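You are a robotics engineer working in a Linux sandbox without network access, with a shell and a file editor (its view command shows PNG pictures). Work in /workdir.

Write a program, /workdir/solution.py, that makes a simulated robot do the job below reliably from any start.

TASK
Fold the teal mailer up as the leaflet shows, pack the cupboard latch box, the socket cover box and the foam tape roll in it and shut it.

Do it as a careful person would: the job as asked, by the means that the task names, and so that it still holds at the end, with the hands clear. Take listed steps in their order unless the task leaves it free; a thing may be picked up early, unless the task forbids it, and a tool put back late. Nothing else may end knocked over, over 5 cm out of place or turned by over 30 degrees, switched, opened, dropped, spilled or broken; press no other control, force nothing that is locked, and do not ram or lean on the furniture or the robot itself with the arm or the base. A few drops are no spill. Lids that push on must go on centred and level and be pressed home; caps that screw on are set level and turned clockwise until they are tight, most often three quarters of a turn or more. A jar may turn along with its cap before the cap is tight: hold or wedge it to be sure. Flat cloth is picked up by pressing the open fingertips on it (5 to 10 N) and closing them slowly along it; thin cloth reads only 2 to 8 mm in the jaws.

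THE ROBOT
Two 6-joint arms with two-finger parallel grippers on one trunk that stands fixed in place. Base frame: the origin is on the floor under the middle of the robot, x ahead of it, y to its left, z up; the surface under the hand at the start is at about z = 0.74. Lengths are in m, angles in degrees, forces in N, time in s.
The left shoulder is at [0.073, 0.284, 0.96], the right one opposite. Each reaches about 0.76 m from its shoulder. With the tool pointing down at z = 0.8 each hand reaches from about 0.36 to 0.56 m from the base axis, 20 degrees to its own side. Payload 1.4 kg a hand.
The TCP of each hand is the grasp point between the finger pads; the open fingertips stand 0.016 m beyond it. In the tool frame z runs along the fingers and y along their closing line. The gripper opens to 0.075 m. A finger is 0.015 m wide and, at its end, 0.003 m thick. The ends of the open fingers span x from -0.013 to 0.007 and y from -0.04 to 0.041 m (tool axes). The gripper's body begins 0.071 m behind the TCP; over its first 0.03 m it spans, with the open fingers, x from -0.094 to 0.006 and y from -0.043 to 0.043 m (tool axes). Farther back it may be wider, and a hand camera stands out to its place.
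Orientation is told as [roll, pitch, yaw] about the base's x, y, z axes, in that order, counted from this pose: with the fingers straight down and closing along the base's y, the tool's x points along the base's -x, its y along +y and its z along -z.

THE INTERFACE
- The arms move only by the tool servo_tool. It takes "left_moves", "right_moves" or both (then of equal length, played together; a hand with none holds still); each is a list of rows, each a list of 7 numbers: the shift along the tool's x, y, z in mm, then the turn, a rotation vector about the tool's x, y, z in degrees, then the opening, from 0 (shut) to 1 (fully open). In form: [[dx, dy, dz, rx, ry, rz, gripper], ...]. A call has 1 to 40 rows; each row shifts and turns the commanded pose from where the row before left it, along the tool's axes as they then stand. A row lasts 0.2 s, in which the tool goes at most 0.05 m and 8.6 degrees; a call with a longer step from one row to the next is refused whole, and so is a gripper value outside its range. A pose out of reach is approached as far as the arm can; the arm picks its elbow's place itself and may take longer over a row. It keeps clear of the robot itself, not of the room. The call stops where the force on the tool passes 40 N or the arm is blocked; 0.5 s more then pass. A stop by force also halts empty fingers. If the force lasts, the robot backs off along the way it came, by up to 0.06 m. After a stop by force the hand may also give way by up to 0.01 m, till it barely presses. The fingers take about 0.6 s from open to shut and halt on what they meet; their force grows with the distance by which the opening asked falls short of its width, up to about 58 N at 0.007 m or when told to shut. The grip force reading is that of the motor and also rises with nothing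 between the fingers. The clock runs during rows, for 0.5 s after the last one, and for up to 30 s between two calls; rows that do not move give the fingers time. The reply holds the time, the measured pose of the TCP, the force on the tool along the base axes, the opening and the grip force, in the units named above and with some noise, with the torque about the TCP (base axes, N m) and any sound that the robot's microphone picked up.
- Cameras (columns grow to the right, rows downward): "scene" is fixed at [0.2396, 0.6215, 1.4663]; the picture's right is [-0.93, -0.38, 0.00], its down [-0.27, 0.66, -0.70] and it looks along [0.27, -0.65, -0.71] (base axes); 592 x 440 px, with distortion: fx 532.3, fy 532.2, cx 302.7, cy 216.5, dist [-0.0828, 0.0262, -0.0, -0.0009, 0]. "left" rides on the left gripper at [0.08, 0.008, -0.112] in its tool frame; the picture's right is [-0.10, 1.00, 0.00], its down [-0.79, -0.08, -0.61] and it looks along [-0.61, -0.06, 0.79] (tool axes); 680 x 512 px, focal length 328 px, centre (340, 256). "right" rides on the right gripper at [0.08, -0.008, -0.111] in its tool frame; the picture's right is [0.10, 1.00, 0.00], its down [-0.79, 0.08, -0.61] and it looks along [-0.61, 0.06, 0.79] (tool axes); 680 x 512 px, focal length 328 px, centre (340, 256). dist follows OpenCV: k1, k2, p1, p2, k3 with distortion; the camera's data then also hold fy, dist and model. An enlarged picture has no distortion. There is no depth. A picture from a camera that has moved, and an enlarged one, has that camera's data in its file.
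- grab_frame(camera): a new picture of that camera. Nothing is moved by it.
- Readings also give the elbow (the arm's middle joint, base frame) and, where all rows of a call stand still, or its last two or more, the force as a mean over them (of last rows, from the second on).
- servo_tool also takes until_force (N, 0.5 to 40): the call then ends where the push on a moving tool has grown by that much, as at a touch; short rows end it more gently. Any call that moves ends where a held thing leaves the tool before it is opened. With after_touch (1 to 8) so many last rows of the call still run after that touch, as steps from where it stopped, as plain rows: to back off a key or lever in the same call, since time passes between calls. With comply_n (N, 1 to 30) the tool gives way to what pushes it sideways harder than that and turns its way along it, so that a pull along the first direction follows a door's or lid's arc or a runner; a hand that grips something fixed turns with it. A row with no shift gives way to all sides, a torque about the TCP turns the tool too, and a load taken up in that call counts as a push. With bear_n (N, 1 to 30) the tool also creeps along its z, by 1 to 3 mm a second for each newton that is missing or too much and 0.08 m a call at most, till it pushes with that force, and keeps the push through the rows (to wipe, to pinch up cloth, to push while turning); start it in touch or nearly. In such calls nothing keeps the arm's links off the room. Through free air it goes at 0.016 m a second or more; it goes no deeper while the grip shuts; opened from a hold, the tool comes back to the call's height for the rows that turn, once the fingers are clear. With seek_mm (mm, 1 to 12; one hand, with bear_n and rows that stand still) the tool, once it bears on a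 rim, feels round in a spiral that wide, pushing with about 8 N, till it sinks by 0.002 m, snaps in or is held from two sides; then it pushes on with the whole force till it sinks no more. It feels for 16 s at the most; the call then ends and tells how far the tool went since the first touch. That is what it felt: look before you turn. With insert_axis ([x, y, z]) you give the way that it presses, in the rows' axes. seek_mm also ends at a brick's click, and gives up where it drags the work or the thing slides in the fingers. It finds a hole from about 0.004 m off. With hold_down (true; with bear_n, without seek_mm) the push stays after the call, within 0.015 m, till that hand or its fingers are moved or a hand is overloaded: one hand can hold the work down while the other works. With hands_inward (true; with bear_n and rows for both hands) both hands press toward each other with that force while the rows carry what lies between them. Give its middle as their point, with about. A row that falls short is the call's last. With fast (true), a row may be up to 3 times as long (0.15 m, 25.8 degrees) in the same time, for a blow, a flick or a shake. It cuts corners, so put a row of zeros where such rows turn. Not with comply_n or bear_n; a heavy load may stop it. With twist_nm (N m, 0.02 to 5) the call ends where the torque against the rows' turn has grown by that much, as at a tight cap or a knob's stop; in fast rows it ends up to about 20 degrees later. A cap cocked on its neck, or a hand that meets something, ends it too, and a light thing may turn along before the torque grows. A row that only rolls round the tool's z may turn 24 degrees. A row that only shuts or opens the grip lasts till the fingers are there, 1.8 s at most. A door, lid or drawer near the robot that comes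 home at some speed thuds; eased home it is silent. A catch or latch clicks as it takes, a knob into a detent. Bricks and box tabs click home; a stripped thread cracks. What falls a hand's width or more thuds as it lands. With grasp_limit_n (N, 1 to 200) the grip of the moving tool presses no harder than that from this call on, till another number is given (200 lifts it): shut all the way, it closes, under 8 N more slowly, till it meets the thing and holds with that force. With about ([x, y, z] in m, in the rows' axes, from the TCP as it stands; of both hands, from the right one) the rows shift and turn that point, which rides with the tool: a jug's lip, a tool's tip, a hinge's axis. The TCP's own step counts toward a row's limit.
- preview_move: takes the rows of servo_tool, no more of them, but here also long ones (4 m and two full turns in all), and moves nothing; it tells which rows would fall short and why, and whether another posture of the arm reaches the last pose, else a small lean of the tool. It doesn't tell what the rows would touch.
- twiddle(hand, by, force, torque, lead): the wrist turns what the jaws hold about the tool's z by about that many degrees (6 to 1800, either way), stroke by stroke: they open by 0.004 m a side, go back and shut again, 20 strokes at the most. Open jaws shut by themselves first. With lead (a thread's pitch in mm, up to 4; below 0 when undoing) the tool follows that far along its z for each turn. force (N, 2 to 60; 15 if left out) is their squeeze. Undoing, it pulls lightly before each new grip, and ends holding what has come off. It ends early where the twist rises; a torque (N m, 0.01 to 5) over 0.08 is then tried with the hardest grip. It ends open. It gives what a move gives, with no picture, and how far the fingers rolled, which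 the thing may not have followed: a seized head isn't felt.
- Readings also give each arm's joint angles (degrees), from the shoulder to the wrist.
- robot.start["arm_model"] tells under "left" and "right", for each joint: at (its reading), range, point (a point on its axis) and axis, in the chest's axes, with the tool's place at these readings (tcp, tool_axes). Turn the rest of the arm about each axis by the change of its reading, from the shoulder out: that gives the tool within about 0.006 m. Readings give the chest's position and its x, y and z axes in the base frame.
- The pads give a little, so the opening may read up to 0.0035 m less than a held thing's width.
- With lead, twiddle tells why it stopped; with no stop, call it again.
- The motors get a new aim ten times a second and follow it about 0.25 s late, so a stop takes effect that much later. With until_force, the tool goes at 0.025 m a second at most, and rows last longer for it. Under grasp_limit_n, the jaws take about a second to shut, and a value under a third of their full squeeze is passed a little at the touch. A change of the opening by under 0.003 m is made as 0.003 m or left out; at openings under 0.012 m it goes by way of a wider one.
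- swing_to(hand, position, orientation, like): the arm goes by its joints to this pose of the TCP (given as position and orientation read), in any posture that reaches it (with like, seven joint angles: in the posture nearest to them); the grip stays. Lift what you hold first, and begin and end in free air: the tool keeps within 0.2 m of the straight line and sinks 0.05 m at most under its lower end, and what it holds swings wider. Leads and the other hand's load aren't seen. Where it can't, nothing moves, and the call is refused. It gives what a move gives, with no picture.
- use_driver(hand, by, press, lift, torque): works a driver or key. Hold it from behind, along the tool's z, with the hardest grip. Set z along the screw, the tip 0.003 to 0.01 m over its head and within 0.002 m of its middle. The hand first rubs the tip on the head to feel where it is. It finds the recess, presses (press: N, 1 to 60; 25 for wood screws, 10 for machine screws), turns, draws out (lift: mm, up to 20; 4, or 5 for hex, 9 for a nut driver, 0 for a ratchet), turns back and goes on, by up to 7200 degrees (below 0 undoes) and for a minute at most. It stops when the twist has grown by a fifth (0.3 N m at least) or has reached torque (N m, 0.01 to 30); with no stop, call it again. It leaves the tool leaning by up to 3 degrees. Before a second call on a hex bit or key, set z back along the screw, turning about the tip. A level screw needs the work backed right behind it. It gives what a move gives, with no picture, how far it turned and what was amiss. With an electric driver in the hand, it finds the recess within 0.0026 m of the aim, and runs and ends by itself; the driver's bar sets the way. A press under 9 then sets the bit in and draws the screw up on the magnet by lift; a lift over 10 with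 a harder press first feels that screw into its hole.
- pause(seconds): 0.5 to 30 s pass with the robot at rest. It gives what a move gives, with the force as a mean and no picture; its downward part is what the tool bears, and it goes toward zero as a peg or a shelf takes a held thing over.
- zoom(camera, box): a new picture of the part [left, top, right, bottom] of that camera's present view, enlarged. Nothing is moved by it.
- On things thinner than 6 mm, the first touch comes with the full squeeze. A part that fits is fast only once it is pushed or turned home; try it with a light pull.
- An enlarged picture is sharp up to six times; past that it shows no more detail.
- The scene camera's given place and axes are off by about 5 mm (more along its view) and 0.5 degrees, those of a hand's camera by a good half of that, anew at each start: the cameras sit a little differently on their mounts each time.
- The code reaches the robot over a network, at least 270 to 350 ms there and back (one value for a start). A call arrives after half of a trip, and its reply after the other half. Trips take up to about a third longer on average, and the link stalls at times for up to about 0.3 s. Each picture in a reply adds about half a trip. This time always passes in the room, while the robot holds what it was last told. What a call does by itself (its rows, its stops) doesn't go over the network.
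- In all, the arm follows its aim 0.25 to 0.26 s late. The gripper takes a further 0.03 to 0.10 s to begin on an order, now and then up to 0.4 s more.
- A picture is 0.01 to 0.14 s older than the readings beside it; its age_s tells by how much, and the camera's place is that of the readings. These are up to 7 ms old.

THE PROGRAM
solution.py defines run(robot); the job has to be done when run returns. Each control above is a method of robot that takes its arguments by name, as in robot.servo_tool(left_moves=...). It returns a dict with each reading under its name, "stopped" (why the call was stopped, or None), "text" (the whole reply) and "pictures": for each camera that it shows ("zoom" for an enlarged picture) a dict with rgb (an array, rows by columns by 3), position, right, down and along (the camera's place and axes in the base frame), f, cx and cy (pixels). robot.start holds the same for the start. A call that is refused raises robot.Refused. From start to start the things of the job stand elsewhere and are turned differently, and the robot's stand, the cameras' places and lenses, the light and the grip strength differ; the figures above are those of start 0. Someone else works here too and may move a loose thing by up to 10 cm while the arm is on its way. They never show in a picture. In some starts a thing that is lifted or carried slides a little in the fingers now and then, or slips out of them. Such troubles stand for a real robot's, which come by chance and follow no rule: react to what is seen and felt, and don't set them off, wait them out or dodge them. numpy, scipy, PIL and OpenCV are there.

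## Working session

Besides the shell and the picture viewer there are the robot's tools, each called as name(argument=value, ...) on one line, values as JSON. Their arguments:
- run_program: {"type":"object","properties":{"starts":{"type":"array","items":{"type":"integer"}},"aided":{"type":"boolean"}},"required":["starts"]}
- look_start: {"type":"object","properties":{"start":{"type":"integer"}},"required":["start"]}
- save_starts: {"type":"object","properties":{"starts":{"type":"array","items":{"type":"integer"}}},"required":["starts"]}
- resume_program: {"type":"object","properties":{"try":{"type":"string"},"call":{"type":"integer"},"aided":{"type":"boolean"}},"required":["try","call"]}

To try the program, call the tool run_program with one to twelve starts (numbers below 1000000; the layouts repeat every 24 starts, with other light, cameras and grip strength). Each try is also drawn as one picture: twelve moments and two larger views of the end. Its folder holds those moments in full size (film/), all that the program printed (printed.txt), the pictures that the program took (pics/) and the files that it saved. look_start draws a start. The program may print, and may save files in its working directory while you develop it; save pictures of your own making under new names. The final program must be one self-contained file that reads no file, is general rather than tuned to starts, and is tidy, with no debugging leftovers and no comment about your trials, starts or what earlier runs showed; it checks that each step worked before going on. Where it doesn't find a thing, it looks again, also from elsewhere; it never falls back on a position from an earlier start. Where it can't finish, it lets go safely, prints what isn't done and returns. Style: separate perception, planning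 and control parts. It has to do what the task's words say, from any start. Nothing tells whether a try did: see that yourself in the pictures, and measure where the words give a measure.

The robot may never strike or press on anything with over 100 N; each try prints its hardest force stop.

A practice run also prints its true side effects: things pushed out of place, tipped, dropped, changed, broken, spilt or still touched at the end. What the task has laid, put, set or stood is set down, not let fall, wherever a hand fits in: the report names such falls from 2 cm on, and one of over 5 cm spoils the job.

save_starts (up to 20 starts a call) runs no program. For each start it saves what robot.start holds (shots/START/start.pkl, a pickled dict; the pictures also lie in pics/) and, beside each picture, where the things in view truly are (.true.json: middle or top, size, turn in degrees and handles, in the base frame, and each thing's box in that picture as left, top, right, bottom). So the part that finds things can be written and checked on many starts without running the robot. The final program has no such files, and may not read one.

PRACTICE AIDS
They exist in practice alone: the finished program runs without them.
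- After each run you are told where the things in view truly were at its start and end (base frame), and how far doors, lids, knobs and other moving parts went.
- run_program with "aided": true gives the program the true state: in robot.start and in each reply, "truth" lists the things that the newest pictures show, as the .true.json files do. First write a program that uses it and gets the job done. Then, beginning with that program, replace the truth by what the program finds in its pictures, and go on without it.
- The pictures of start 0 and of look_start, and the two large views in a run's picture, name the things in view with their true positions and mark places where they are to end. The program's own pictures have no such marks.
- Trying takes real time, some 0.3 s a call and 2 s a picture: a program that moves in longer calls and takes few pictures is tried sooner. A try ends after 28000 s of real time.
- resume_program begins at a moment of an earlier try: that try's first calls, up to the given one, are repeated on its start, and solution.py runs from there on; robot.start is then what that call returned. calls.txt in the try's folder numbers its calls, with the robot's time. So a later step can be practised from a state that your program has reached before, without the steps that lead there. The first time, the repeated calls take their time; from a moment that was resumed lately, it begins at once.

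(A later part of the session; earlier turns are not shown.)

```bash
cd /workdir; cat src/moves.py
```

```text
# ======================================================================= planning: the folding moves
# Paths are in the mailer's frame and written for the left hand.

FRONT, SIDE, BACK = 90.0, 0.0, -90.0  # yaws at which the hand's closing line points outward
FLAT = Mailer([0, 0, 0])
ROLLED_BEFORE = 62.0  # a side strip whose two outer creases are bent by more in all has been rolled and has sprung back


def moved_by(point, shift):
    return Waypoint(shifted(point.tool, shift), opening=point.opening)


def on_panel(mailer, name, point):
    """A point of the flat blank as it is carried by its panel, and the normal of the panel's inner face."""
    frame = mailer.local[PANEL[name]]
    return apply(frame, point), frame[:3, 2]


class Stroke:
    """The outer fingertip at work in an upright plane through the mailer, pointing inward by tilt."""

    def __init__(self, yaw, aside, tilt, opening=0.0):
        self.plane, self.aside, self.rotation, self.opening = turn("z", yaw), aside, lean(0, -tilt), opening

    def at(self, out, height, inward=0.0, down=0.0):
        tool = pose(self.plane) @ fingertip((self.aside, out, height), self.rotation, self.opening / 2)
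        return Waypoint(tool, self.plane @ (0, -inward, -down), self.opening)

    def arc(self, hinge, radius, angle, onward=0.0, squeeze=0.0, down=0.0):
        """On a panel that is folded up by angle, pushing it onward and toward its hinge."""
        cos, sin = cos_sin(angle)
        return self.at(hinge + radius * cos, radius * sin, squeeze * cos + onward * sin, squeeze * sin - onward * cos + down)


def base_hold(spot, rotation, force):
    over, on = fingertip((*spot, 15), rotation), fingertip((*spot, 2), rotation)
    return [Waypoint(backed(over, 105), opening=0), Waypoint(over), Waypoint(on), Waypoint(on, (0, 0, -force))]


def top_hold():
    over, near, on = (fingertip((-15, 87.5, z), turn("z", 10) @ lean(0, -55)) for z in (95, 82, 76))
    return [Waypoint(shifted(over, (0, 62, 25)), opening=0), Waypoint(over), Waypoint(near), Waypoint(on), Waypoint(on, (0, -3, -20))]


HOLDS = {"from the lid's side": base_hold((12, 25), lean(-90, -15, -28), 24),
         "from the front": base_hold((-18, -15), lean(90, 10, 20), 20),
         "inside": base_hold((7, 38), turn("x", -8) @ lean(0, 0, 31), 26),
         "on the side wall": top_hold()}


def lift_front(aside):
    """The front wall's edge rides up on a finger pad that is pressed against it: way in, lift, way out."""
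    pad, under = Stroke(FRONT, aside, 14, 40), Stroke(FRONT, aside, 35, 40)
    return ([pad.at(138, 60), pad.at(138, 10)],
            [pad.at(137, 0, 0, 5), pad.at(126, 0, 0, 5), pad.at(124, 0, 8, 5), pad.at(121, 0, 16, 5), pad.at(121, 0, 16)]
            + [pad.arc(HALF_X, 67, angle, min(5, 0.27 * angle) + 1.5, 16) for angle in (10, 18, 26, 36)],
            [pad.at(113, 36), pad.at(140, 30), under.at(142, 15)])


def hook_front():
    under = Stroke(FRONT, -30, 35, 40)
    return ([under.at(142, 15), under.at(140, 2), under.at(120, 2)]
            + [under.arc(HALF_X, 60, angle, min(3, 0.2 * angle)) for angle in (12, 30, 45, 60)]
            + [under.arc(HALF_X, 60, 40), under.at(135, 40)])


def fold_front():
    tip = Stroke(FRONT, -25, 48)
    return ([tip.at(140, 30), tip.at(135, 10)]
            + [tip.arc(HALF_X, 58, angle, min(3.5, 0.1 * angle)) for angle in np.linspace(10, 130, 9)],
            [tip.arc(HALF_X, 60, angle) for angle in (110, 90, 65)] + [tip.at(120, 70), tip.at(110, 130)])


def lift_edge(yaw, aside, hinge, edge, squeeze, top):
    """The same for a long run of panels; it ends with the shut fingers before the lifted edge."""
    pad, tip = Stroke(yaw, aside, 12, 40), Stroke(yaw, aside, 55)
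    radius = edge - hinge - 2.5
    cos, sin = cos_sin(top)
    return ([pad.at(edge + 12, 60), pad.at(edge + 12, 10)],
            [pad.at(edge + 11, 0, 0, 5), pad.at(edge, 0, 0, 5), pad.at(edge - 1, 0, squeeze + 2, 5), pad.at(edge - 1, 0, squeeze)]
            + [pad.arc(hinge, radius - 0.3 * angle, angle, 1.5, squeeze) for angle in np.linspace(5, top, 5)],
            [pad.at(hinge + radius * cos + 10, radius * sin - 12), pad.at(edge + 24, radius * sin - 20), tip.at(edge + 24, 30)])


def lift_lid(aside):
    return lift_edge(BACK, aside, HALF_X, LID_END, 7, 29)


def lift_strip(aside):
    return lift_edge(SIDE, aside, HALF_Y, STRIP_END, 6, 25)


def swing_lid():
    """The lid goes up by its flap, which bends the back wall so far that the fingers can get behind it: swing, way out."""
    tip, low = Stroke(BACK, -10, 55), Stroke(BACK, -10, 70)
    return ([tip.at(320, 30), tip.at(312, 7), tip.at(290, 7)] + [tip.arc(HALF_X, 224, angle, 1) for angle in range(5, 96, 10)],
            [tip.arc(HALF_X, 224, angle) for angle in (80, 60, 42)] + [low.at(215, 70)])


def fold_back():
    """At the end the lid comes to lie on the arm that holds the base, which takes the bend out of its crease: fold, way out."""
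    low = Stroke(BACK, -10, 70)
    return ([low.at(215, 70), low.at(135, 32)]
            + [low.arc(HALF_X, 58, angle, min(3.5, 0.1 * (angle - 30))) for angle in (35, 50, 65, 80, 95, 110, 122)],
            [low.arc(HALF_X, 58, 105), low.arc(HALF_X, 58, 85), low.at(105, 45)])


def overfold(yaw, top):
    """One wall is bent far inward while the other hand braces the wall opposite, ever lower so as to give it room.

    Each part is the path of this hand and of the other: way in, both walls inward, this one alone, way out.
    """
    this, steep, that = Stroke(yaw, -10, 70), Stroke(yaw, -10, 63), Stroke(-yaw, -10, 70)
    return [[[tip.at(105, 45)] for tip in (this, that)],
            [[tip.arc(HALF_X, 58, angle, min(3.5, 0.07 * (angle - 60))) for angle in (70, 85, 100, 115, 128)] for tip in (this, that)],
            [[this.arc(HALF_X, 58, angle, 3, down=(angle - 128) / 2) for angle in (131, 134, 136)]
             + [steep.arc(HALF_X, 58, angle, 2, down=8 + (angle - 140) / 6) for angle in (140, 152, top)],
             [that.arc(HALF_X, *brace) for brace in ((52, 116, 2.5), (44, 100, 2), (36, 86, 2), (32, 78, 1.5), (32, 70, 0))]],
            [[this.arc(HALF_X, 58, 130, 1)] + [this.arc(HALF_X, 58, angle) for angle in (110, 90, 70)] + [this.at(105, 45)],
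             [that.arc(HALF_X, 32, 70), that.arc(HALF_X, 44, 60)] + [that.arc(HALF_X, 58, 60)] * 2 + [that.at(105, 45)]]]


def wall_pinches(mailer):
    """Tool poses on the front wall, for either hand."""
    return [fingertip(on_panel(mailer, "front", (-96, -28 * sign, CARD / 2))[0], lean(90 * sign, 0, 90 - mailer["front"]))
            for sign in (1, -1)]


def fold_ear(mailer, wall, top):
    """Way in, fold, way out."""
    name, front = f"left {wall} ear", wall == "front"

    def at(angle, force=0.0, off=0.0):
        point, normal = on_panel(mailer.but({name: angle}), name, (-74 if front else 74, 131, -4 - off))
        point[2] = np.interp(angle, (30, 90, 147), (19, 24, 20))
        yaw = np.interp(angle, (0, 90, 145), (10, 15, 22) if front else (3, 18, 35))
        return Waypoint(fingertip(point, turn("z", yaw) @ lean(0, -62)), force * normal, 0)

    first = min(0, mailer[name])
    start = at(first, off=25 if front else 14)
    return ([moved_by(start, (0, 55, 25)), start],
            [at(angle, min(2.7, 0.15 * (angle - first))) for angle in np.linspace(first, top, 11)],
            [at(angle) for angle in (top - 20, top - 40, 85)] + [moved_by(at(70), (0, 30, 5)), moved_by(at(70), (0, 70, 25))])


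def straighten(mailer, wall):
    """A nudge from behind, under the lid's wing, that stands the front or the back wall upright: way in, nudge, way out."""
    sign, yaw, tilt, height = (-1, 15, 60, 48) if wall == "front" else (1, 10, 74, 41)
    clear = 24 + (56 if wall == "front" else 80) * np.tan(np.radians(min(38, 90 - mailer[wall])))

    def at(off, y, lift=0.0, push=0.0):
        rotation = turn("z", np.interp(off, (20, 50), (yaw, yaw if wall == "back" else 0))) @ lean(0, -tilt)
        return Waypoint(fingertip((sign * (HALF_X + off), y, height + lift), rotation), (-sign * push * 48 / height, 0, 0), 0)

    return [at(clear + 5, 150, 15), at(clear, 80)], [at(22, 80, push=1), at(7.5, 80, push=4)], [at(32, 80), at(37, 150, 15)]


def on_strip(outer, rolled, radius, height):
    top = min(0.7 * rolled, 88)
    folds = {"left outer": outer, "left top": top, "left inner": rolled - top}
    return on_panel(FLAT.but(folds), "left inner", (0, 173.2 + radius, height))


def swing_strip(slope):
    """The jaws take the edge, which stands at a slope over the hinge, and swing the strip up taut: way in, swing, way out."""
    def at(angle, opening, radius=134, pull=0.0):
        cos, sin = cos_sin(angle)
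        rotation = turn("x", -min(62, 90 - angle)) @ lean(0, 0, 18)
        tool = fingertip((-12, HALF_Y + radius * cos, radius * sin), rotation, opening / 2)
        return Waypoint(tool, (0, pull * cos, pull * sin), opening)

    under, taken = max(3, slope - 8), max(26, slope + 2)
    return ([at(under + 7, 45, 180), at(under - 0.5, 45, 165), at(under, 45), at((under + taken) / 2, 45), at(taken, 12)],
            [at(angle, 0, pull=np.interp(angle, (40, 80), (5, 1.5))) for angle in np.linspace(taken + 2, 86, 8)],
            [at(angle, 0) for angle in (70, 55)] + [at(50, 30), at(48, 30, 185)])


def raise_strip(outer):
    """From under the slanting strip until the outer wall stands; the jaws open on the way."""
    def at(angle, radius=13, force=2.0):
        tilt, opening = np.interp(angle, (40, 60, 88), (60, 55, 45)), np.interp(angle, (50, 88), (0, 60))
        point, normal = on_strip(angle, 0, radius, -3)
        return Waypoint(fingertip(point, turn("x", -tilt) @ lean(0, 0, angle / 6), -opening / 2), force * normal, opening)

    first = min(outer - 16, 40)
    return [at(first, 100, 0), at(first, force=0)] + [at(angle) for angle in (30, 40, 50, 60, 70, 80, 88) if angle > first]


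def rolling(rolled, loose):
    """The inner finger has rolled the strip so far over and down; the outer one comes to lie on the outer wall.

    The finger begins close to the creases, so that the first of them is the first to give way.
    """
    tilt = np.interp(rolled, (0, 40, 90, 120, 150, 175), (45, 42, 32, 18, 8, 0))
    radius = np.interp(rolled, (0, 40, 60, 100, 150), (13, 16, 25, 44, 52))
    point, normal = on_strip(91, rolled, radius, -1)
    point[0] = np.interp(rolled, (100, 160), (0, 26))
    outside = HALF_Y + CARD / 2 + min(loose, np.interp(rolled, (40, 70, 100, 130, 170, 180), (40, 20, 5, 2, 0, -1.4)))
    opening = min(OPEN, (outside - point[1]) / cos_sin(tilt)[0])
    rotation = turn("x", -tilt) @ lean(0, 0, np.interp(rolled, (0, 90, 160), (15, 33, 42)))
    return Waypoint(fingertip(point, rotation, -opening / 2), 130 / (radius + 7) * normal * (0, rolled < 100, 1), opening)


def roll_strip(rolled):
    """A strip that has been rolled before has soft creases; the outer finger then stays on its wall all the way."""
    begun, loose = (0, 40) if rolled < ROLLED_BEFORE else (min(max(55, rolled - 25), 90), 1)
    return [rolling(angle, loose) for angle in (0, 20, 40, 55, *range(70, 181, 10)) if angle >= begun]


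def straddle_strip(outer):
    """The open fingers go astride a strip that has sprung back, and the outer one stands its wall up again."""
    def at(angle, force):
        point, normal = on_panel(FLAT.but({"left outer": angle}), "left outer", (0, HALF_Y + 62, 0))
        rotation = turn("x", -np.interp(angle, (50, 91), (66, 52))) @ lean(0, 0, np.interp(angle, (50, 91), (12, 22)))
        return Waypoint(fingertip(point, rotation, OPEN / 2), force * normal, OPEN)

    first = at(outer - 10, 0)
    return [first._replace(tool=backed(first.tool, 70)), first] + [at(angle, 2) for angle in np.linspace(outer, 91, 5)]


def press_strip(opening, force=0.0, above=0.0):
    """The jaws guide the rolled wall while the edge of the palm bears on its top."""
    rotation = lean(0, 0, 42)
    tool = pose(rotation, (-36, HALF_Y + CARD / 2 - opening / 2, WALL + CARD + above) - rotation @ PALM_EDGE)
    return Waypoint(tool, (0, 0, -force), opening, PALM_EDGE)


def packing_path(level):
    """A thing that is held squarely goes in from the side, clear of the lid, and down onto a level: way in, lowering."""
    def at(x, y, z):
        return Waypoint(fingertip((x, y, z + GRASP_HEIGHT), lean(-90, 0, 3)))

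    return ([at(-25, 150, 105), at(-15, 0, 95), at(2, 0, 85)],
            [at(2, 0, level + 10), at(2, 0, level), at(2, 0, level)._replace(push=(0, 0, -2))])


OVER_TRAY = Waypoint(fingertip((-8, 20, 95), lean(-90, 0, 3)))


def lid_frame(mailer, angle=None):
    """Takes points of the lid as it stands upright on the upright back wall to where they are."""
    mailer = mailer if angle is None else mailer.but({"lid": angle})
    return mailer.local[PANEL["lid"]] @ inverse(FLAT.but({"back": 90}).local[PANEL["lid"]])


FLAP_HINGE = np.array([HALF_X, 0, CARD / 2 + WALL + LID])


def lid_pinch(mailer):
    return lid_frame(mailer) @ fingertip((HALF_X, 62, 148), lean(90, -52))


def flap_pinch(mailer):
    return lid_frame(mailer) @ about(FLAP_HINGE, "y", -mailer["flap"]) @ fingertip(FLAP_HINGE + (0, 58, 42), lean(90, -55))


def behind_flap(mailer, angle, off=0.0):
    """The shut fingers behind the tuck flap, with a push of 1 N."""
    frame, (cos, sin) = lid_frame(mailer), cos_sin(angle)
    off += CARD / 2 + 14 * np.tan(np.radians(max(0, 30 - angle)))
    point = apply(frame, FLAP_HINGE + (off * cos - 52 * sin, 25, 52 * cos + off * sin))
    return Waypoint(fingertip(point, lean(0, 0, 35), 0, np.interp(angle, (60, 130), (6, 3))), frame[:3, :3] @ (-cos, 0, -sin), 0)


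def fold_wing(mailer, top):
    """One finger sweeps the wing round; the other then closes on the lid's back: way in, fold, way out."""
    frame = lid_frame(mailer)

    def at(angle, force=0.0, off=0.0):
        cos, sin = cos_sin(angle)
        off += CARD / 2 + 18 * np.tan(np.radians(max(0, 20 - angle)))
        x = HALF_X - 46 * sin + off * cos + np.interp(angle, (70, 110), (3, 0))
        opening = min(OPEN, HALF_X + 2 - x) if angle > 90 else OPEN
        tool = frame @ fingertip((x, 82.2 + 46 * cos + off * sin, 130), lean(90, -52), opening / 2, 4)
        return Waypoint(tool, frame[:3, :3] @ (-force * cos, -force * sin, 0), opening)

    return ([moved_by(at(0, off=15), (0, 50, 20)), at(0, off=15)],
            [at(angle, np.interp(angle, (0, 15, 100, 140), (0, 2.5, 2.5, 0))) for angle in (*range(0, 151, 15), 160, top)],
            [at(angle) for angle in (145, 130, 110, 90, 75)] + [moved_by(at(75), (0, 60, 25))])


def astride_lid(mailer, lid, flap, force, opening=None):
    """One finger bends the flap inward with that force; the other lies on the lid's back unless the opening is given."""
    frame, (cos, sin) = lid_frame(mailer, lid), cos_sin(flap)
    pitch = np.interp(lid, (5, 35, 60), (3, 8, 26))
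    rotation = lean(-90, -np.interp(lid + mailer["back"], (85, 100, 128), (42, 24, 5)), pitch)
    point = apply(frame, FLAP_HINGE + (CARD / 2 * cos - 47 * sin, -10, 47 * cos + CARD / 2 * sin))
    push = frame[:3, :3] @ (-force * cos, 0, -force * sin)
    if opening is None:
        opening = (apply(frame, FLAP_HINGE + (CARD / 2, 0, 0)) - point) @ frame[:3, 0] / (rotation[:, 1] @ frame[:3, 0]) + 2
        push = push - frame[:3, 0] * np.interp(lid, (10, 30), (0.5, 1.5))
    return Waypoint(fingertip(point, rotation, -opening / 2 - np.interp(flap + lid - pitch, (80, 110), (3, 0)), 5), push, opening)


def open_lid(mailer, goal):
    """The shut fingers reach under the flap from the side and bend the lid back: way in, bend, way out."""
    def at(lid, y, off, force=0.0):
        frame = lid_frame(mailer, lid) @ about(FLAP_HINGE, "y", -mailer["flap"])
        rotation = turn("z", np.interp(lid, (0, 30), (15, 0))) @ lean(0, -np.interp(lid, (10, 50), (50, 70)))
        return Waypoint(fingertip(apply(frame, FLAP_HINGE + (-off, y, 22)), rotation), force * frame[:3, 0], 0)

    now, after = mailer["lid"], min(mailer["lid"], 30)
    return ([moved_by(at(now, 150, 22), (0, 0, 25)), at(now, 95, 22), at(now, 62, 22)],
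            [at(lid, 62, 5, 1.5) for lid in np.linspace(now, goal, 6)],
            [at(lid, 62, 18) for lid in np.linspace(goal, after, 3)] + [at(after, 95, 22), moved_by(at(after, 150, 22), (0, 0, 25))])


def on_lid(mailer, lid, radius):
    """The rear finger on the lid's back, with a push of 1 N."""
    frame = lid_frame(mailer, lid)
    rotation = lean(-90, -5, np.interp(lid, (62, 66, 76, 90), (26, 15, 2, -4)))
    return Waypoint(fingertip(apply(frame, (HALF_X + CARD / 2, -10, CARD / 2 + WALL + radius)), rotation, 32.5, 5), -frame[:3, 0], 65)
```

```bash
cd /workdir; cat src/ctl.py
```

```text
# ======================================================================= control

STIFFNESS = np.array([80, 80, 80, 10, 10, 10.0])  # of the joints, N m per radian


class Arm:
    """What is known of one arm. 'Read' poses are the motors', the others are corrected."""

    def __init__(self, start, hand):
        self.hand = hand
        self.kinematics = Kinematics(start, hand)
        self.offsets, self.shift = np.zeros(6), np.zeros(3)
        self.opening, self.contact, self.load = OPEN, np.array(FINGERTIPS), np.zeros((0, 3))
        self.update(start)
        self.resync()
        self.adrift = False
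        self.camera = inverse(self.read) @ camera_frame(start["pictures"][hand])

    def update(self, reply):
        rotation = Rotation.from_euler("xyz", reply[f"{self.hand}_orientation"], degrees=True).as_matrix()
        self.angles = np.array(reply[f"{self.hand}_joint angles"])[Kinematics.USED]
        self.width = 1000 * reply[f"{self.hand}_width"]
        self.note(pose(rotation @ FINGERS_DOWN, 1000 * np.array(reply[f"{self.hand}_position"])))

    def note(self, read):
        self.read = shifted(read, self.shift)
        self.angles = self.kinematics.solve(self.read, self.angles)[0]

    def base_shift(self, offsets, shift):
        """The arm's shift in all: the robot reads its tool's place nearly right in front of the shoulder."""
        forward, ahead = self.kinematics.forward, np.array([0, 20, 90, 70, 90, 0.0])
        return shift + forward(ahead)[:3, 3] - forward(ahead + offsets)[:3, 3]

    def camera_model(self):
        """The camera's present pose as it depends on the arm's errors."""
        angles = self.angles
        return lambda offsets, shift: shifted(self.kinematics.forward(angles + offsets), self.base_shift(offsets, shift)) @ self.camera

    def correct(self, offsets, shift):
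        self.offsets, self.shift = offsets, self.base_shift(offsets, shift)
        self.kinematics.move_base(self.shift)
        self.read, self.command = shifted(self.read, self.shift), shifted(self.command, self.shift)
        self.aim = self.kinematics.forward(self.posture + offsets)

    def resync(self):
        """Take the place where the arm has got to as its command, which the robot's own may miss by a little."""
        self.command, self.aim, self.posture, self.push, self.adrift = self.read, self.tool, self.angles, np.zeros(3), True

    @property
    def tool(self):
        return self.kinematics.forward(self.angles + self.offsets)

    @property
    def lag(self):
        """How far the fingertips are short of their aim."""
        return apply(self.aim, FINGERTIPS) - apply(self.tool, FINGERTIPS)

    def parts(self):
        tool, joints, _ = self.kinematics.chain(self.angles + self.offsets)
        return hand_parts(tool, self.width) + link_parts(joints)

    def levers(self, angles):
        """Motion of the point that pushes, in m for a radian of each joint."""
        tool, points, axes = self.kinematics.chain(angles)
        return np.cross(axes, apply(tool, self.contact) - points) / 1000

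    def give(self, direction):
        """How many mm the fingertips yield to a newton along a direction."""
        return 1000 * ((self.levers(self.angles + self.offsets) @ direction) ** 2 / STIFFNESS).sum()

    def aim_at(self, goal, push, opening, contact):
        """Command the pose that takes the tool to a corrected one, with a point of it pushing with a force."""
        angles, miss = self.kinematics.solve(goal, self.posture + self.offsets)
        if miss > 12:
            raise OutOfReach(f"a pose is out of the {self.hand} arm's reach")
        self.posture, self.aim, self.push, self.opening, self.contact = angles - self.offsets, goal, push, opening, contact
        self.command = self.kinematics.forward(self.posture + np.degrees(self.levers(angles) @ push / STIFFNESS))
        return self.command, opening

    def commands_to(self, point, count):
        tool, now = self.aim, (self.push, self.opening, self.contact)
        then = (point.push, self.opening if point.opening is None else point.opening, point.contact)
        return [self.aim_at(between(tool, point.tool, share), *(a + share * (b - a) for a, b in zip(now, then)))
                for share in np.linspace(0, 1, count + 1)[1:]]

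    def rows_needed(self, point, step):
        """The last few mm down to the table are taken slowly."""
        distance, angle = gap(self.aim, point.tool)
        now, then = (np.vstack(hand_parts(tool, self.opening)[:2])[:, 2].min() - TABLE_Z for tool in (self.aim, point.tool))
        pushing = np.linalg.norm(point.push - self.push) / 3
        return int(np.ceil(max(1, distance / step, pushing + max(angle / 7, (now - then) / 3 * (then < 4)))))


def servo_rows(commands):
    """Rows that lead from the first of these (pose, opening) pairs through the others."""
    steps = [(inverse(before) @ after, opening) for (before, _), (after, opening) in zip(commands, commands[1:])]
    return [[*map(float, step[:3, 3]), *map(float, rotation_vector(step[:3, :3])), float(np.clip(opening / OPEN, 0, 1))]
            for step, opening in steps]


class Rig:
    """Both arms, moved along paths of corrected poses, and the cameras."""

    def __init__(self, robot, room):
        self.robot, self.room = robot, room
        self.arms = {hand: Arm(robot.start, hand) for hand in HANDS}
        self.mounts = {camera: np.eye(4) for camera in (*HANDS, "scene")}
        self.scene = {key: value for key, value in robot.start["pictures"]["scene"].items() if key != "rgb"}
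        self.clicks = 0

    def __getitem__(self, hand):
        return self.arms[hand]

    def hear(self, reply):
        self.clicks += sum(line.count("click") for line in reply.get("text", "").splitlines() if "heard" in line)
        return reply

    def take(self, reply):
        for arm in self.arms.values():
            arm.update(reply)
        return self.hear(reply)

    def send(self, rows, **options):
        for first in range(0, len(next(iter(rows.values()))), 40):
            moves = {f"{hand}_moves": part[first:first + 40] for hand, part in rows.items()}
            try:
                reply = self.take(self.robot.servo_tool(**moves, **options))
            except self.robot.Refused:
                reply = None
            if reply and reply["stopped"]:
                for arm in self.arms.values():
                    arm.resync()
                raise Stopped(reply["stopped"])
            if not reply or "out of reach" in reply["text"]:
                for hand in rows:
                    self[hand].resync()
                    self.anchor(hand)
                raise Trouble("a move fell short")

    def anchor(self, hand):
        """Give the command on record as an absolute pose: the rows, which are all relative, then count from it again."""
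        arm = self[hand]
        orientation = Rotation.from_matrix(arm.command[:3, :3] @ FINGERS_DOWN.T).as_euler("xyz", degrees=True)
        try:
            reply = self.robot.swing_to(hand=hand, position=((arm.command[:3, 3] - arm.shift) / 1000).tolist(),
                                        orientation=orientation.tolist(), like=np.insert(arm.posture, 2, 0).tolist())
        except self.robot.Refused:
            reply = None
        arm.adrift = False
        if not reply or self.take(reply)["stopped"]:
            arm.resync()

    def draft(self, paths, step, shares):
        """The arms as they will be after these paths, played with a share of their pushes, and their commands on the way."""
        arms = {hand: copy.copy(self[hand]) for hand in paths}
        commands = {hand: [(arm.command, arm.opening)] for hand, arm in arms.items()}
        for index in range(max(map(len, paths.values()))):
            points = {hand: path[min(index, len(path) - 1)] for hand, path in paths.items()}
            points = {hand: point._replace(push=shares[hand] * np.array(point.push)) for hand, point in points.items()}
            count = max(arms[hand].rows_needed(point, step) for hand, point in points.items())
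            for hand, point in points.items():
                commands[hand] += arms[hand].commands_to(point, count)
        return arms, commands

    def falling_short(self, commands):
        """The hands whose commands the robot would not follow to the end."""
        moves = {f"{hand}_moves": servo_rows(part[:-1:len(part) // 40 + 1] + part[-1:]) for hand, part in commands.items()}
        text = self.hear(self.robot.preview_move(**moves))["text"]
        return [hand for hand in commands if f"{hand} hand would fall short" in text]

    def follow(self, paths, step, rest=0):
        """A push commands a pose well beyond the real one; it is eased where the robot would not accept that pose."""
        shares = dict.fromkeys(paths, 1.0)
        for _ in range(8):
            arms, commands = self.draft(paths, step, shares)
            short = self.falling_short(commands)
            if not short:
                for hand, arm in arms.items():
                    vars(self[hand]).update(vars(arm), adrift=arm.adrift or shares[hand] < 1)
                return self.send({hand: servo_rows(part + part[-1:] * rest) for hand, part in commands.items()})
            if not any(np.any(point.push) for hand in short for point in paths[hand]):
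                break
            shares.update({hand: 0.87 * shares[hand] for hand in short})
        raise OutOfReach(f"the {short[0]} arm would meet the robot or a joint's end")

    def pushes(self, hands):
        """Paths on which these hands take up again the pushes that a stop would end."""
        return [{hand: [Waypoint(arm.aim, arm.push, None, arm.contact)]}
                for hand, arm in self.arms.items() if hand in hands and np.any(arm.push)]

    def move(self, paths, step=35.0, rest=0):
        """Play paths together (hand: poses or waypoints), at most step mm a row, and then so many still rows.

        The robot stops when card slides out from between the pads or jolts the hand that holds it down;
        that does no harm, so the move then goes on.
        """
        paths = {hand: [point if isinstance(point, Waypoint) else Waypoint(point) for point in path] for hand, path in paths.items()}
        holding = self.pushes(set(HANDS) - set(paths))
        try:
            self.follow(paths, step, rest)
        except Stopped as stop:
            harmless = ["left the tool"] + [f"({hand} hand)" for hold in holding for hand in hold]
            if not any(words in str(stop) for words in harmless) or any(len(arm.load) for arm in self.arms.values()):
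                raise
            for hold in holding:
                self.follow(hold, 8)
            for hand, path in paths.items():
                self[hand].opening = self[hand].width
                paths[hand] = path[int(np.argmin([gap(self[hand].tool, point.tool)[0] for point in path])):]
            self.follow(paths, step, rest)

    def grip(self, hand, opening, limit=200):
        """Move the jaws; if their jolt stops a hand that presses on the card, that hand takes up its push again."""
        holding, rows = self.pushes([other(hand)]) + self.pushes([hand]), {hand: [[0.0] * 6 + [float(opening / OPEN)]]}
        self[hand].opening = opening
        try:
            self.send(rows, grasp_limit_n=limit)
        except Stopped:
            if not holding:
                raise
            for hold in holding:
                self.follow(hold, 8)
            self.send(rows, grasp_limit_n=limit)
        return self[hand].width

    def wait(self, seconds):
        self.take(self.robot.pause(seconds=seconds))

    def obstacle(self, hand):
        """The other arm, as something to measure distances from."""
        return cKDTree(np.vstack(self[other(hand)].parts()))

    def swing(self, hand, angles, opening=None):
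        """Go to a posture through free air."""
        arm = self[hand]
        arm.opening = arm.opening if opening is None else opening
        for route in islice(routes(arm, angles, self.room, self.obstacle(hand)), 12):
            with suppress(OutOfReach):
                self.move({hand: list(map(arm.kinematics.forward, route))}, step=45)
                break
        else:
            raise OutOfReach(f"the {hand} arm finds no way to a pose")
        if arm.adrift or np.any(np.greater(gap(arm.command, arm.read), (6.5, 1.6))):
            self.anchor(hand)

    def travel(self, hand, tool, opening=None):
        angles = posture_for(self[hand], tool, slack=0.5)
        if angles is None:
            raise OutOfReach(f"a pose is out of the {hand} arm's reach")
        self.swing(hand, angles, opening)

    def rest(self, *hands):
        for hand in hands or HANDS:
            if gap(self[hand].aim, standby(hand))[0] > 5:
                self.travel(hand, standby(hand))

    def view(self, camera, around=None):
        """A new view; the scene camera's is enlarged if a point and a radius around it are given."""
        if around:
            local = apply(inverse(camera_frame(self.scene)), around[0])
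            middle = local[:2] / local[2] * self.scene["f"] + (self.scene["cx"], self.scene["cy"])
            half = np.array([1, 0.75]) * around[1] / local[2] * self.scene["f"]
            limit = 2 * np.array([self.scene["cx"], self.scene["cy"]]) - 24
            box = [*np.clip(middle - half, 0, limit - half), *np.clip(middle + half, half, limit)]
            picture = self.hear(self.robot.zoom(camera=camera, box=[int(edge) for edge in box]))["pictures"]["zoom"]
        else:
            picture = self.hear(self.robot.grab_frame(camera=camera))["pictures"][camera]
        frame, doubt = camera_frame(picture), (1.5, 0.1)
        if camera in HANDS:
            arm = self[camera]
            arm.note(frame @ inverse(arm.camera))
            frame, doubt = arm.tool @ arm.camera, np.array([1.0, 0.25]) * (1 + np.linalg.norm(arm.push) / 6)
        parts = [part for hand, arm in self.arms.items() for index, part in enumerate(arm.parts())
                 if hand != camera or index in SEEN_BY_OWN_CAMERA]
        return View(picture, frame @ self.mounts[camera], doubt, parts)
```

```bash
cd /workdir; sed -n 1,450p src/job.py
```

```text
# ======================================================================= the job


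class Survey:
    """Getting to know the robot's errors and the table."""

    def __init__(self, rig):
        self.rig, self.room = rig, rig.room

    def first_sight(self):
        for attempt in range(3):
            views = [self.rig.view("scene")] + [self.rig.view(hand) for hand in HANDS if attempt]
            blank = find_blank(views)
            if blank:
                return Fit(views[:1], blank, FLAT_DOUBT).mailer, views[0]
            for hand in HANDS:
                self.rig.travel(hand, for_hand(hand, pose(lean(-20, -20 - 10 * attempt, 15), (370, 250, 940))))
        raise Trouble("the flat mailer is not to be seen")

    def calibrate(self):
        """Find the joints' offsets and the cameras' true mounts from views of the flat blank."""
        rig = self.rig
        rig.rest()
        blank, scene = self.first_sight()
        self.room.mailer = blank
        located = locate_camera(scene, blank)
        shots = [("scene", lambda *_: scene.frame, *located)] if located else []
        for hand in HANDS:
            arm = rig[hand]
            postures = viewpoints(arm, apply(blank.place, (15, 0, 0)), self.room, rig.obstacle(hand), (215, 290), 25)
            for angles in varied_tour(postures, arm.posture, 10):
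                with suppress(OutOfReach):
                    rig.swing(hand, angles, 0)
                view = rig.view(hand)
                located = locate_camera(view, blank)
                if located:
                    shots.append((hand, arm.camera_model(), *located))
            if sum(shot[0] == hand for shot in shots) < 5:
                raise Trouble(f"the {hand} camera has too few good views of the mailer")
            rig.rest(hand)
        place, errors, misfits = calibrate(shots, blank)
        if np.median(misfits) > 2.5:
            raise Trouble("the views of the mailer do not agree")
        self.room.mailer = blank.at(place)
        for camera, (offsets, shift, mount) in errors.items():
            rig.mounts[camera] = mount
            if camera in HANDS:
                rig[camera].correct(offsets, shift)

    def side_views(self, hand):
        """Views of the table on one side, each from another place."""
        for tool in (pose(lean(0, 0, 20), (440, 330, 950)), pose(lean(-70, 0, 10), (420, 250, 930)), pose(lean(0, 15, 5), (330, 400, 930))):
            self.rig.travel(hand, for_hand(hand, tool), OPEN)
            yield self.rig.view(hand)

    def ground_for(self, item):
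        """Plan of the table without the places of the other things."""
        ground = self.room.table.margin(plan_points(0)) > -10
        for thing in self.room.items:
            if thing is not item and thing.place is not None:
                ground &= ~thing.covers(plan_points(0), 10)
        return ground

    def map_table(self):
        views = [self.rig.view("scene")] + [view for hand in HANDS for view in self.side_views(hand)]
        self.room.table = Table(views, self.room.mailer)
        for item in self.room.items[::-1]:
            item.place = find_item(item, views, self.ground_for(item))
            if item.place is None:
                self.search(item)

    def search(self, item):
        """Look for a thing all over the table, beginning on the side where it was last seen."""
        views = [self.rig.view("scene")]
        for hand in HANDS[::-1] if item.place is not None and item.place[1, 3] < 0 else HANDS:
            self.rig.rest(other(hand))
            views += self.side_views(hand)
            self.rig.travel(hand, for_hand(hand, pose(lean(-20, -30, 15), (370, 250, 950))))
            views.append(self.rig.view(hand))
            place = find_item(item, views, self.ground_for(item))
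            if place is not None:
                item.place = place
                return
        raise Trouble(f"the {item.name} is not to be seen")


WORK_X = 405.0  # both hands reach all round the mailer when its middle lies this far ahead


def stay(*push):
    """The hand keeps its aim and pushes with this force."""
    return Waypoint(None, push)


class Bench:
    """The mailer as it was last seen, and moves that are given in its frame for the left hand."""

    def __init__(self, rig):
        self.rig, self.room = rig, rig.room
        self.creased, self.spans, self.holds, self.upset = set(), {}, {}, False

    @property
    def mailer(self):
        return self.room.mailer

    def expect(self, folds):
        """Folds that are about to change, each with its least, likeliest and greatest angle."""
        self.room.mailer = self.mailer.but({key: angles[1] for key, angles in folds.items()})
        self.spans.update({key: angles[::2] for key, angles in folds.items()})
        self.creased.update(folds)

    def settle(self, folds):
        """Folds that are locked at a right angle from now on."""
        self.room.mailer = self.mailer.but(dict.fromkeys(folds, 90))
        self.spans = {key: span for key, span in self.spans.items() if key not in folds}
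        self.creased.difference_update(folds)

    def doubt(self):
        folds = [30 if key in self.spans else 5 if key in self.creased else 0.7 for key in list(PANELS)[1:]]
        return np.array([*((4, 4, 2) if self.holds else (12, 12, 6)), *folds], float)

    def more_views(self, hand):
        """Ever more views of the mailer; for the later ones a hand that is free goes elsewhere."""
        middle = apply(self.mailer.place, (20, 0, 40))
        yield self.rig.view(hand)
        yield self.rig.view("scene", (middle, 300))
        if other(hand) not in self.holds:
            yield self.rig.view(other(hand))
        if hand not in self.holds:
            arm = self.rig[hand]
            postures = viewpoints(arm, middle, self.room, self.rig.obstacle(hand), (260, 330), 40)
            for angles in varied_tour(postures, arm.posture, 3) if postures else ():
                with suppress(OutOfReach):
                    self.rig.swing(hand, angles)
                yield self.rig.view(hand)

    def look(self, hand, least=2):
        """Update the mailer from at least so many views, the first of them by this hand's camera."""
        views = []
        for view in self.more_views(hand):
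            views.append(view)
            fit = len(views) >= least and track(views, self.mailer, self.doubt(), self.spans)
            if fit:
                self.room.mailer, self.spans = fit.mailer, {}
                return
        raise Trouble("the mailer is not to be made out")

    def placed(self, hand, point):
        place = self.mailer.place
        tool = self.rig[hand].aim if point.tool is None else place @ for_hand(hand, point.tool)
        return point._replace(tool=tool, push=place[:3, :3] @ (np.array(point.push) * (1, SIDES[hand], 1)))

    def play(self, paths, step=15.0, rest=0):
        self.rig.move({hand: [self.placed(hand, point) for point in path] for hand, path in paths.items()}, step, rest)

    def go(self, hand, point):
        self.free(hand)
        point = self.placed(hand, point)
        self.rig.travel(hand, point.tool, point.opening)

    def approach(self, hand, point):
        """Go to where a piece of work begins, and take a last look from there."""
        self.go(hand, point)
        self.look(hand, least=1)
        if gap(self.rig[hand].aim, self.placed(hand, point).tool)[0] > 15:
            self.go(hand, point)

    def press(self, hand, points, force, most, slack=5.0):
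        """Follow waypoints whose push of 1 N is scaled to what it takes to keep up with them."""
        arm = self.rig[hand]
        for point in points:
            point = self.placed(hand, point)
            for _ in range(3):
                self.rig.move({hand: [point._replace(push=force * point.push)]}, step=8)
                lag, spent = arm.lag @ point.push, force >= most
                force = np.clip(force + 0.8 * lag / arm.give(point.push), 0, most)
                if lag < slack or spent:
                    break

    def clear(self, *hands):
        for hand in hands or HANDS:
            self.free(hand)
            self.rig.rest(hand)

    def hold(self, hand, kind, force=None):
        """Press the mailer onto the table."""
        path = HOLDS[kind]
        bearing = path[-1] if force is None else path[-1]._replace(push=(0, 0, -force))
        if self.holds.get(hand) != kind:
            self.clear(other(hand))
            self.approach(hand, path[0])
            self.play({hand: path[:-2]}, step=25)
            self.holds[hand] = kind
            self.play({hand: [path[-2], bearing]}, step=5, rest=1)
        elif abs(self.rig[hand].push[2] - bearing.push[2]) > 1 and not self.rig[hand].adrift:
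            self.play({hand: [stay(*bearing.push)]})

    def pinch(self, hand, kind, tool_for, opening, retreat, down=0.0):
        """Take a panel between the fingers."""
        if self.holds.get(hand) != (kind, opening, retreat):
            self.approach(hand, Waypoint(backed(tool_for(self.mailer), retreat), opening=opening))
            self.play({hand: [Waypoint(backed(tool_for(self.mailer), distance)) for distance in (retreat, 0)]})
            self.holds[hand] = (kind, opening, retreat)
            self.rig.grip(hand, 0, 40)
            if down:
                self.play({hand: [stay(0, 0, -down)]})

    def free(self, hand):
        """End a hold."""
        kind, tool = self.holds.pop(hand, None), self.rig[hand].aim
        if kind in HOLDS:
            self.rig.move({hand: [tool, shifted(tool, (0, 0, 18)), self.placed(hand, HOLDS[kind][0]).tool]}, step=25)
        elif kind:
            self.rig.move({hand: [tool]})
            self.rig.grip(hand, kind[1])
            self.rig.move({hand: [backed(tool, kind[2])]}, step=20)

    def draw_back(self, hand):
        """Take the force off, let go of the card and leave along the fingers."""
        arm = self.rig[hand]
        if self.mailer and gap(arm.tool, standby(hand))[0] > 30 and self.mailer.distance(np.vstack(arm.parts())) < 90:
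            tool = arm.tool
            self.rig.move({hand: [tool]})
            if arm.width > 1.5:
                self.rig.grip(hand, min(OPEN, arm.width + 25))
            self.rig.move({hand: [shifted(backed(tool, 70), (0, 0, 5))]}, step=15)

    def back_off(self):
        """After a mishap both hands leave the mailer as well as they can, one that holds it last."""
        for hand in sorted(HANDS, key=self.holds.__contains__):
            with suppress(Trouble):
                if hand in self.holds:
                    self.free(hand)
                else:
                    self.draw_back(hand)
            with suppress(Trouble):
                self.rig.rest(hand)

    def recover(self):
        """Back off and find the mailer again, from either side."""
        self.upset = True
        self.back_off()
        try:
            self.look("left", least=3)
        except Trouble:
            self.back_off()
            self.look("right", least=4)

    def ensure(self, what, done, action, tries=3):
        """Repeat an action (it is told the number of the attempt) until its result is seen."""
        for attempt in range(tries):
            if done():
                return
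            try:
                action(attempt)
            except Trouble:
                self.recover()
        if not done():
            raise Trouble(f"could not {what}")

    def carry(self, goal, distance, angle):
        """Slide the mailer to a place by its front wall."""
        def reach(hand, pinch):
            def reachable(place):
                return all(posture_for(self.rig[hand], backed(place @ pinch, retreat)) is not None for retreat in (0, 75))

            return list(takewhile(reachable, [between(self.mailer.place, goal, share) for share in np.linspace(0, 1, 21)]))

        def slide(_):
            hand, index = max(product(HANDS, (0, 1)), key=lambda pair: len(reach(pair[0], wall_pinches(self.mailer)[pair[1]])))
            self.clear(other(hand))
            self.approach(hand, Waypoint(for_hand(hand, backed(wall_pinches(self.mailer)[index], 75)), opening=45))
            pinch = wall_pinches(self.mailer)[index]
            places = reach(hand, pinch)
            if len(places) < 2:
                raise Trouble("the front wall is out of reach")
            self.rig.move({hand: [backed(places[0] @ pinch, 60), places[0] @ pinch]}, step=15)
            self.rig.grip(hand, 0, 15)
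            self.room.mailer = self.mailer.at(places[-1])
            self.rig.move({hand: [shifted(place @ pinch, (0, 0, 3)) for place in places[::2]] + [places[-1] @ pinch]}, step=15)
            self.rig.grip(hand, 40)
            self.rig.move({hand: [backed(places[-1] @ pinch, 75)]}, step=20)
            self.look(hand)

        self.ensure("slide the mailer to its place", lambda: np.all(np.less(gap(self.mailer.place, goal), (distance, angle))),
                    slide, tries=5)

    def centre(self):
        """Bring the mailer back before the robot if it has been pushed away; after a mishap, more exactly."""
        self.carry(on_table(WORK_X, 0, 0), *((10, 3.5) if self.upset else (18, 6)))
        self.upset = False

    def lean_lid_back(self, hand, goal, expected):
        self.approach(hand, open_lid(self.mailer, goal)[0][0])
        way_in, bend, way_out = open_lid(self.mailer, goal)
        self.play({hand: way_in})
        self.expect({"lid": (-10, expected, self.mailer["lid"] + 10)})
        self.play({hand: bend}, step=10)
        self.rig.wait(6)
        self.play({hand: way_out})
        self.look(hand)


class Handler:
    """Picking the things up and setting them down."""

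    def __init__(self, bench, survey):
        self.bench, self.survey, self.rig, self.room = bench, survey, bench.rig, bench.room
        self.items, self.packed, self.taken_at = self.room.items, [], None

    def others(self, item):
        return [thing for thing in self.items if thing is not item] + [self.room.mailer]

    def hand_for(self, item):
        return "left" if item.place[1, 3] > 0 else "right"

    def grasp_for(self, item, loose):
        return choose_grasp(self.rig[self.hand_for(item)], item, item.place, self.others(item), loose)

    def sight(self, item, hand, radius=150.0):
        """Update a thing's place from this hand's camera; False if it is not near where it was."""
        view, level = self.rig.view(hand), item.place[2, 3] - TABLE_Z
        seen = find_item(item, [view], np.linalg.norm(plan_points(level) - item.place[:3, 3], axis=2) < radius, level)
        if seen is not None:
            turns = round((heading(item.place) - heading(seen)) / 180)
            item.place = fit_item(item, view, seen @ pose(turn("z", 0 if item.round else 180 * turns)))
        return seen is not None

    def hover(self, item, loose):
        """Bring a hand close over a thing, wherever it has got to; returns the hand and the grasp."""
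        for _ in range(6):
            hand, grasp = self.hand_for(item), self.grasp_for(item, loose)
            if grasp is None:
                raise Trouble(f"the {item.name} is out of reach")

            def still_there(height, tolerance):
                if not self.sight(item, hand):
                    self.withdraw(hand)
                    self.survey.search(item)
                    return False
                near = np.all(np.less(gap(self.rig[hand].aim, backed(item.place @ grasp, height)), tolerance))
                return near and can_grasp(self.rig[hand], item.place @ grasp)

            if abs(item.place[1, 3]) < 250:
                self.bench.clear(other(hand))
            self.rig.travel(hand, backed(item.place @ grasp, 70), OPEN)
            if still_there(70, (18, 10)):
                self.rig.move({hand: [backed(item.place @ grasp, 24)]}, step=15)
                if still_there(24, (10, 8)):
                    return hand, grasp
                self.withdraw(hand)
        raise Trouble(f"the {item.name} cannot be located")

    def withdraw(self, hand):
        """Draw a hand that is low over the table back along its fingers."""
        tool = self.rig[hand].aim
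        if tool[2, 3] < TABLE_Z + 65:
            self.rig.move({hand: [backed(tool, TABLE_Z + 90 - tool[2, 3])]}, step=20)

    def pick(self, item, hand, grasp):
        tool = self.taken_at = item.place @ grasp
        self.rig.move({hand: [tool]}, step=8)
        if not item.size[1] - 12 < self.rig.grip(hand, 0, 14 if item.round else 25) < item.size[1] + 6:
            raise Trouble(f"the {item.name} is not in the fingers")
        self.rig[hand].load = apply(inverse(grasp), item.hull)
        self.rig.move({hand: [shifted(tool, (0, 0, 40))]}, step=15)
        self.check_grip(item, hand)

    def check_grip(self, item, hand):
        if self.rig[hand].width < item.size[1] - 12:
            raise Trouble(f"the {item.name} has slipped out of the fingers")

    def release(self, hand, opening):
        self.rig.grip(hand, opening)
        self.rig[hand].load = np.zeros((0, 3))

    def set_down(self, hand, tool):
        self.rig.move({hand: [shifted(tool, (0, 0, 10)), tool, Waypoint(tool, (0, 0, -2))]}, step=12)
        self.release(hand, OPEN)
        self.rig.move({hand: [tool, backed(tool, 70)]}, step=25)

    def park(self, item):
        hand, grasp = self.hover(item, loose=True)
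        place = parking_place(self.rig[hand], item, grasp, self.others(item), self.room)
        self.pick(item, hand, grasp)
        self.rig.travel(hand, shifted(place @ grasp, (0, 0, 40)))
        self.check_grip(item, hand)
        item.place = place
        self.set_down(hand, place @ grasp)
        if not self.sight(item, hand, 90):
            raise Trouble(f"the {item.name} is not where it was set down")

    def empty_hands(self, item):
        """After a mishap: a thing that is still held goes back to where it was taken."""
        for hand in HANDS:
            arm = self.rig[hand]
            if len(arm.load) and arm.width > item.size[1] - 12:
                self.rig.travel(hand, shifted(self.taken_at, (0, 0, 40)))
                self.set_down(hand, self.taken_at)
            elif len(arm.load) or arm.tool[2, 3] < TABLE_Z + 65:
                self.release(hand, max(arm.width, item.size[1] + 8))
                self.withdraw(hand)

    def set_aside(self, item):
        for _ in range(4):
            if np.abs(apply(item.place, item.hull)[:, 1]).min() > 420 and self.grasp_for(item, loose=False) is not None:
                return
            try:
                return self.park(item)
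            except Trouble:
                self.empty_hands(item)
                self.survey.search(item)
        raise Trouble(f"could not set the {item.name} aside")

    def clear_table(self):
        """The outermost thing goes first, until the blank has room to be turned and folded."""
        for item in sorted(self.items, key=lambda item: -abs(item.place[1, 3])):
            self.set_aside(item)

    def put_in(self, item, level):
        bench = self.bench
        if self.grasp_for(item, loose=False) is None:
            self.park(item)
        hand, grasp = self.hover(item, loose=False)
        self.pick(item, hand, grasp)
        way_in, lowering = packing_path(level)
        bench.clear(other(hand))
        bench.go(hand, way_in[0])
        self.check_grip(item, hand)
        bench.look(hand)
        bench.play({hand: way_in[1:]}, step=20)
        self.check_grip(item, hand)
        bench.play({hand: lowering}, step=10, rest=1)
        self.release(hand, item.size[1] + 8)
        bench.play({hand: [lowering[1]] + way_in[:0:-1]}, step=15)

    def is_inside(self, item, level):
        """Whether a look into the tray, with either hand's camera, shows the thing there."""
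        first, before, tray = self.hand_for(item), item.place, self.room.mailer.place
        for hand in (first, other(first)):
            self.bench.clear(other(hand))
            self.bench.go(hand, OVER_TRAY)
            item.place = tray @ pose(turn("z", 90), (0, 0, level))
            if self.sight(item, hand, 70) and np.all(np.abs(apply(inverse(tray), item.place[:3, 3])[:2]) < (40, 70)):
                return True
        item.place = before
        return False
```

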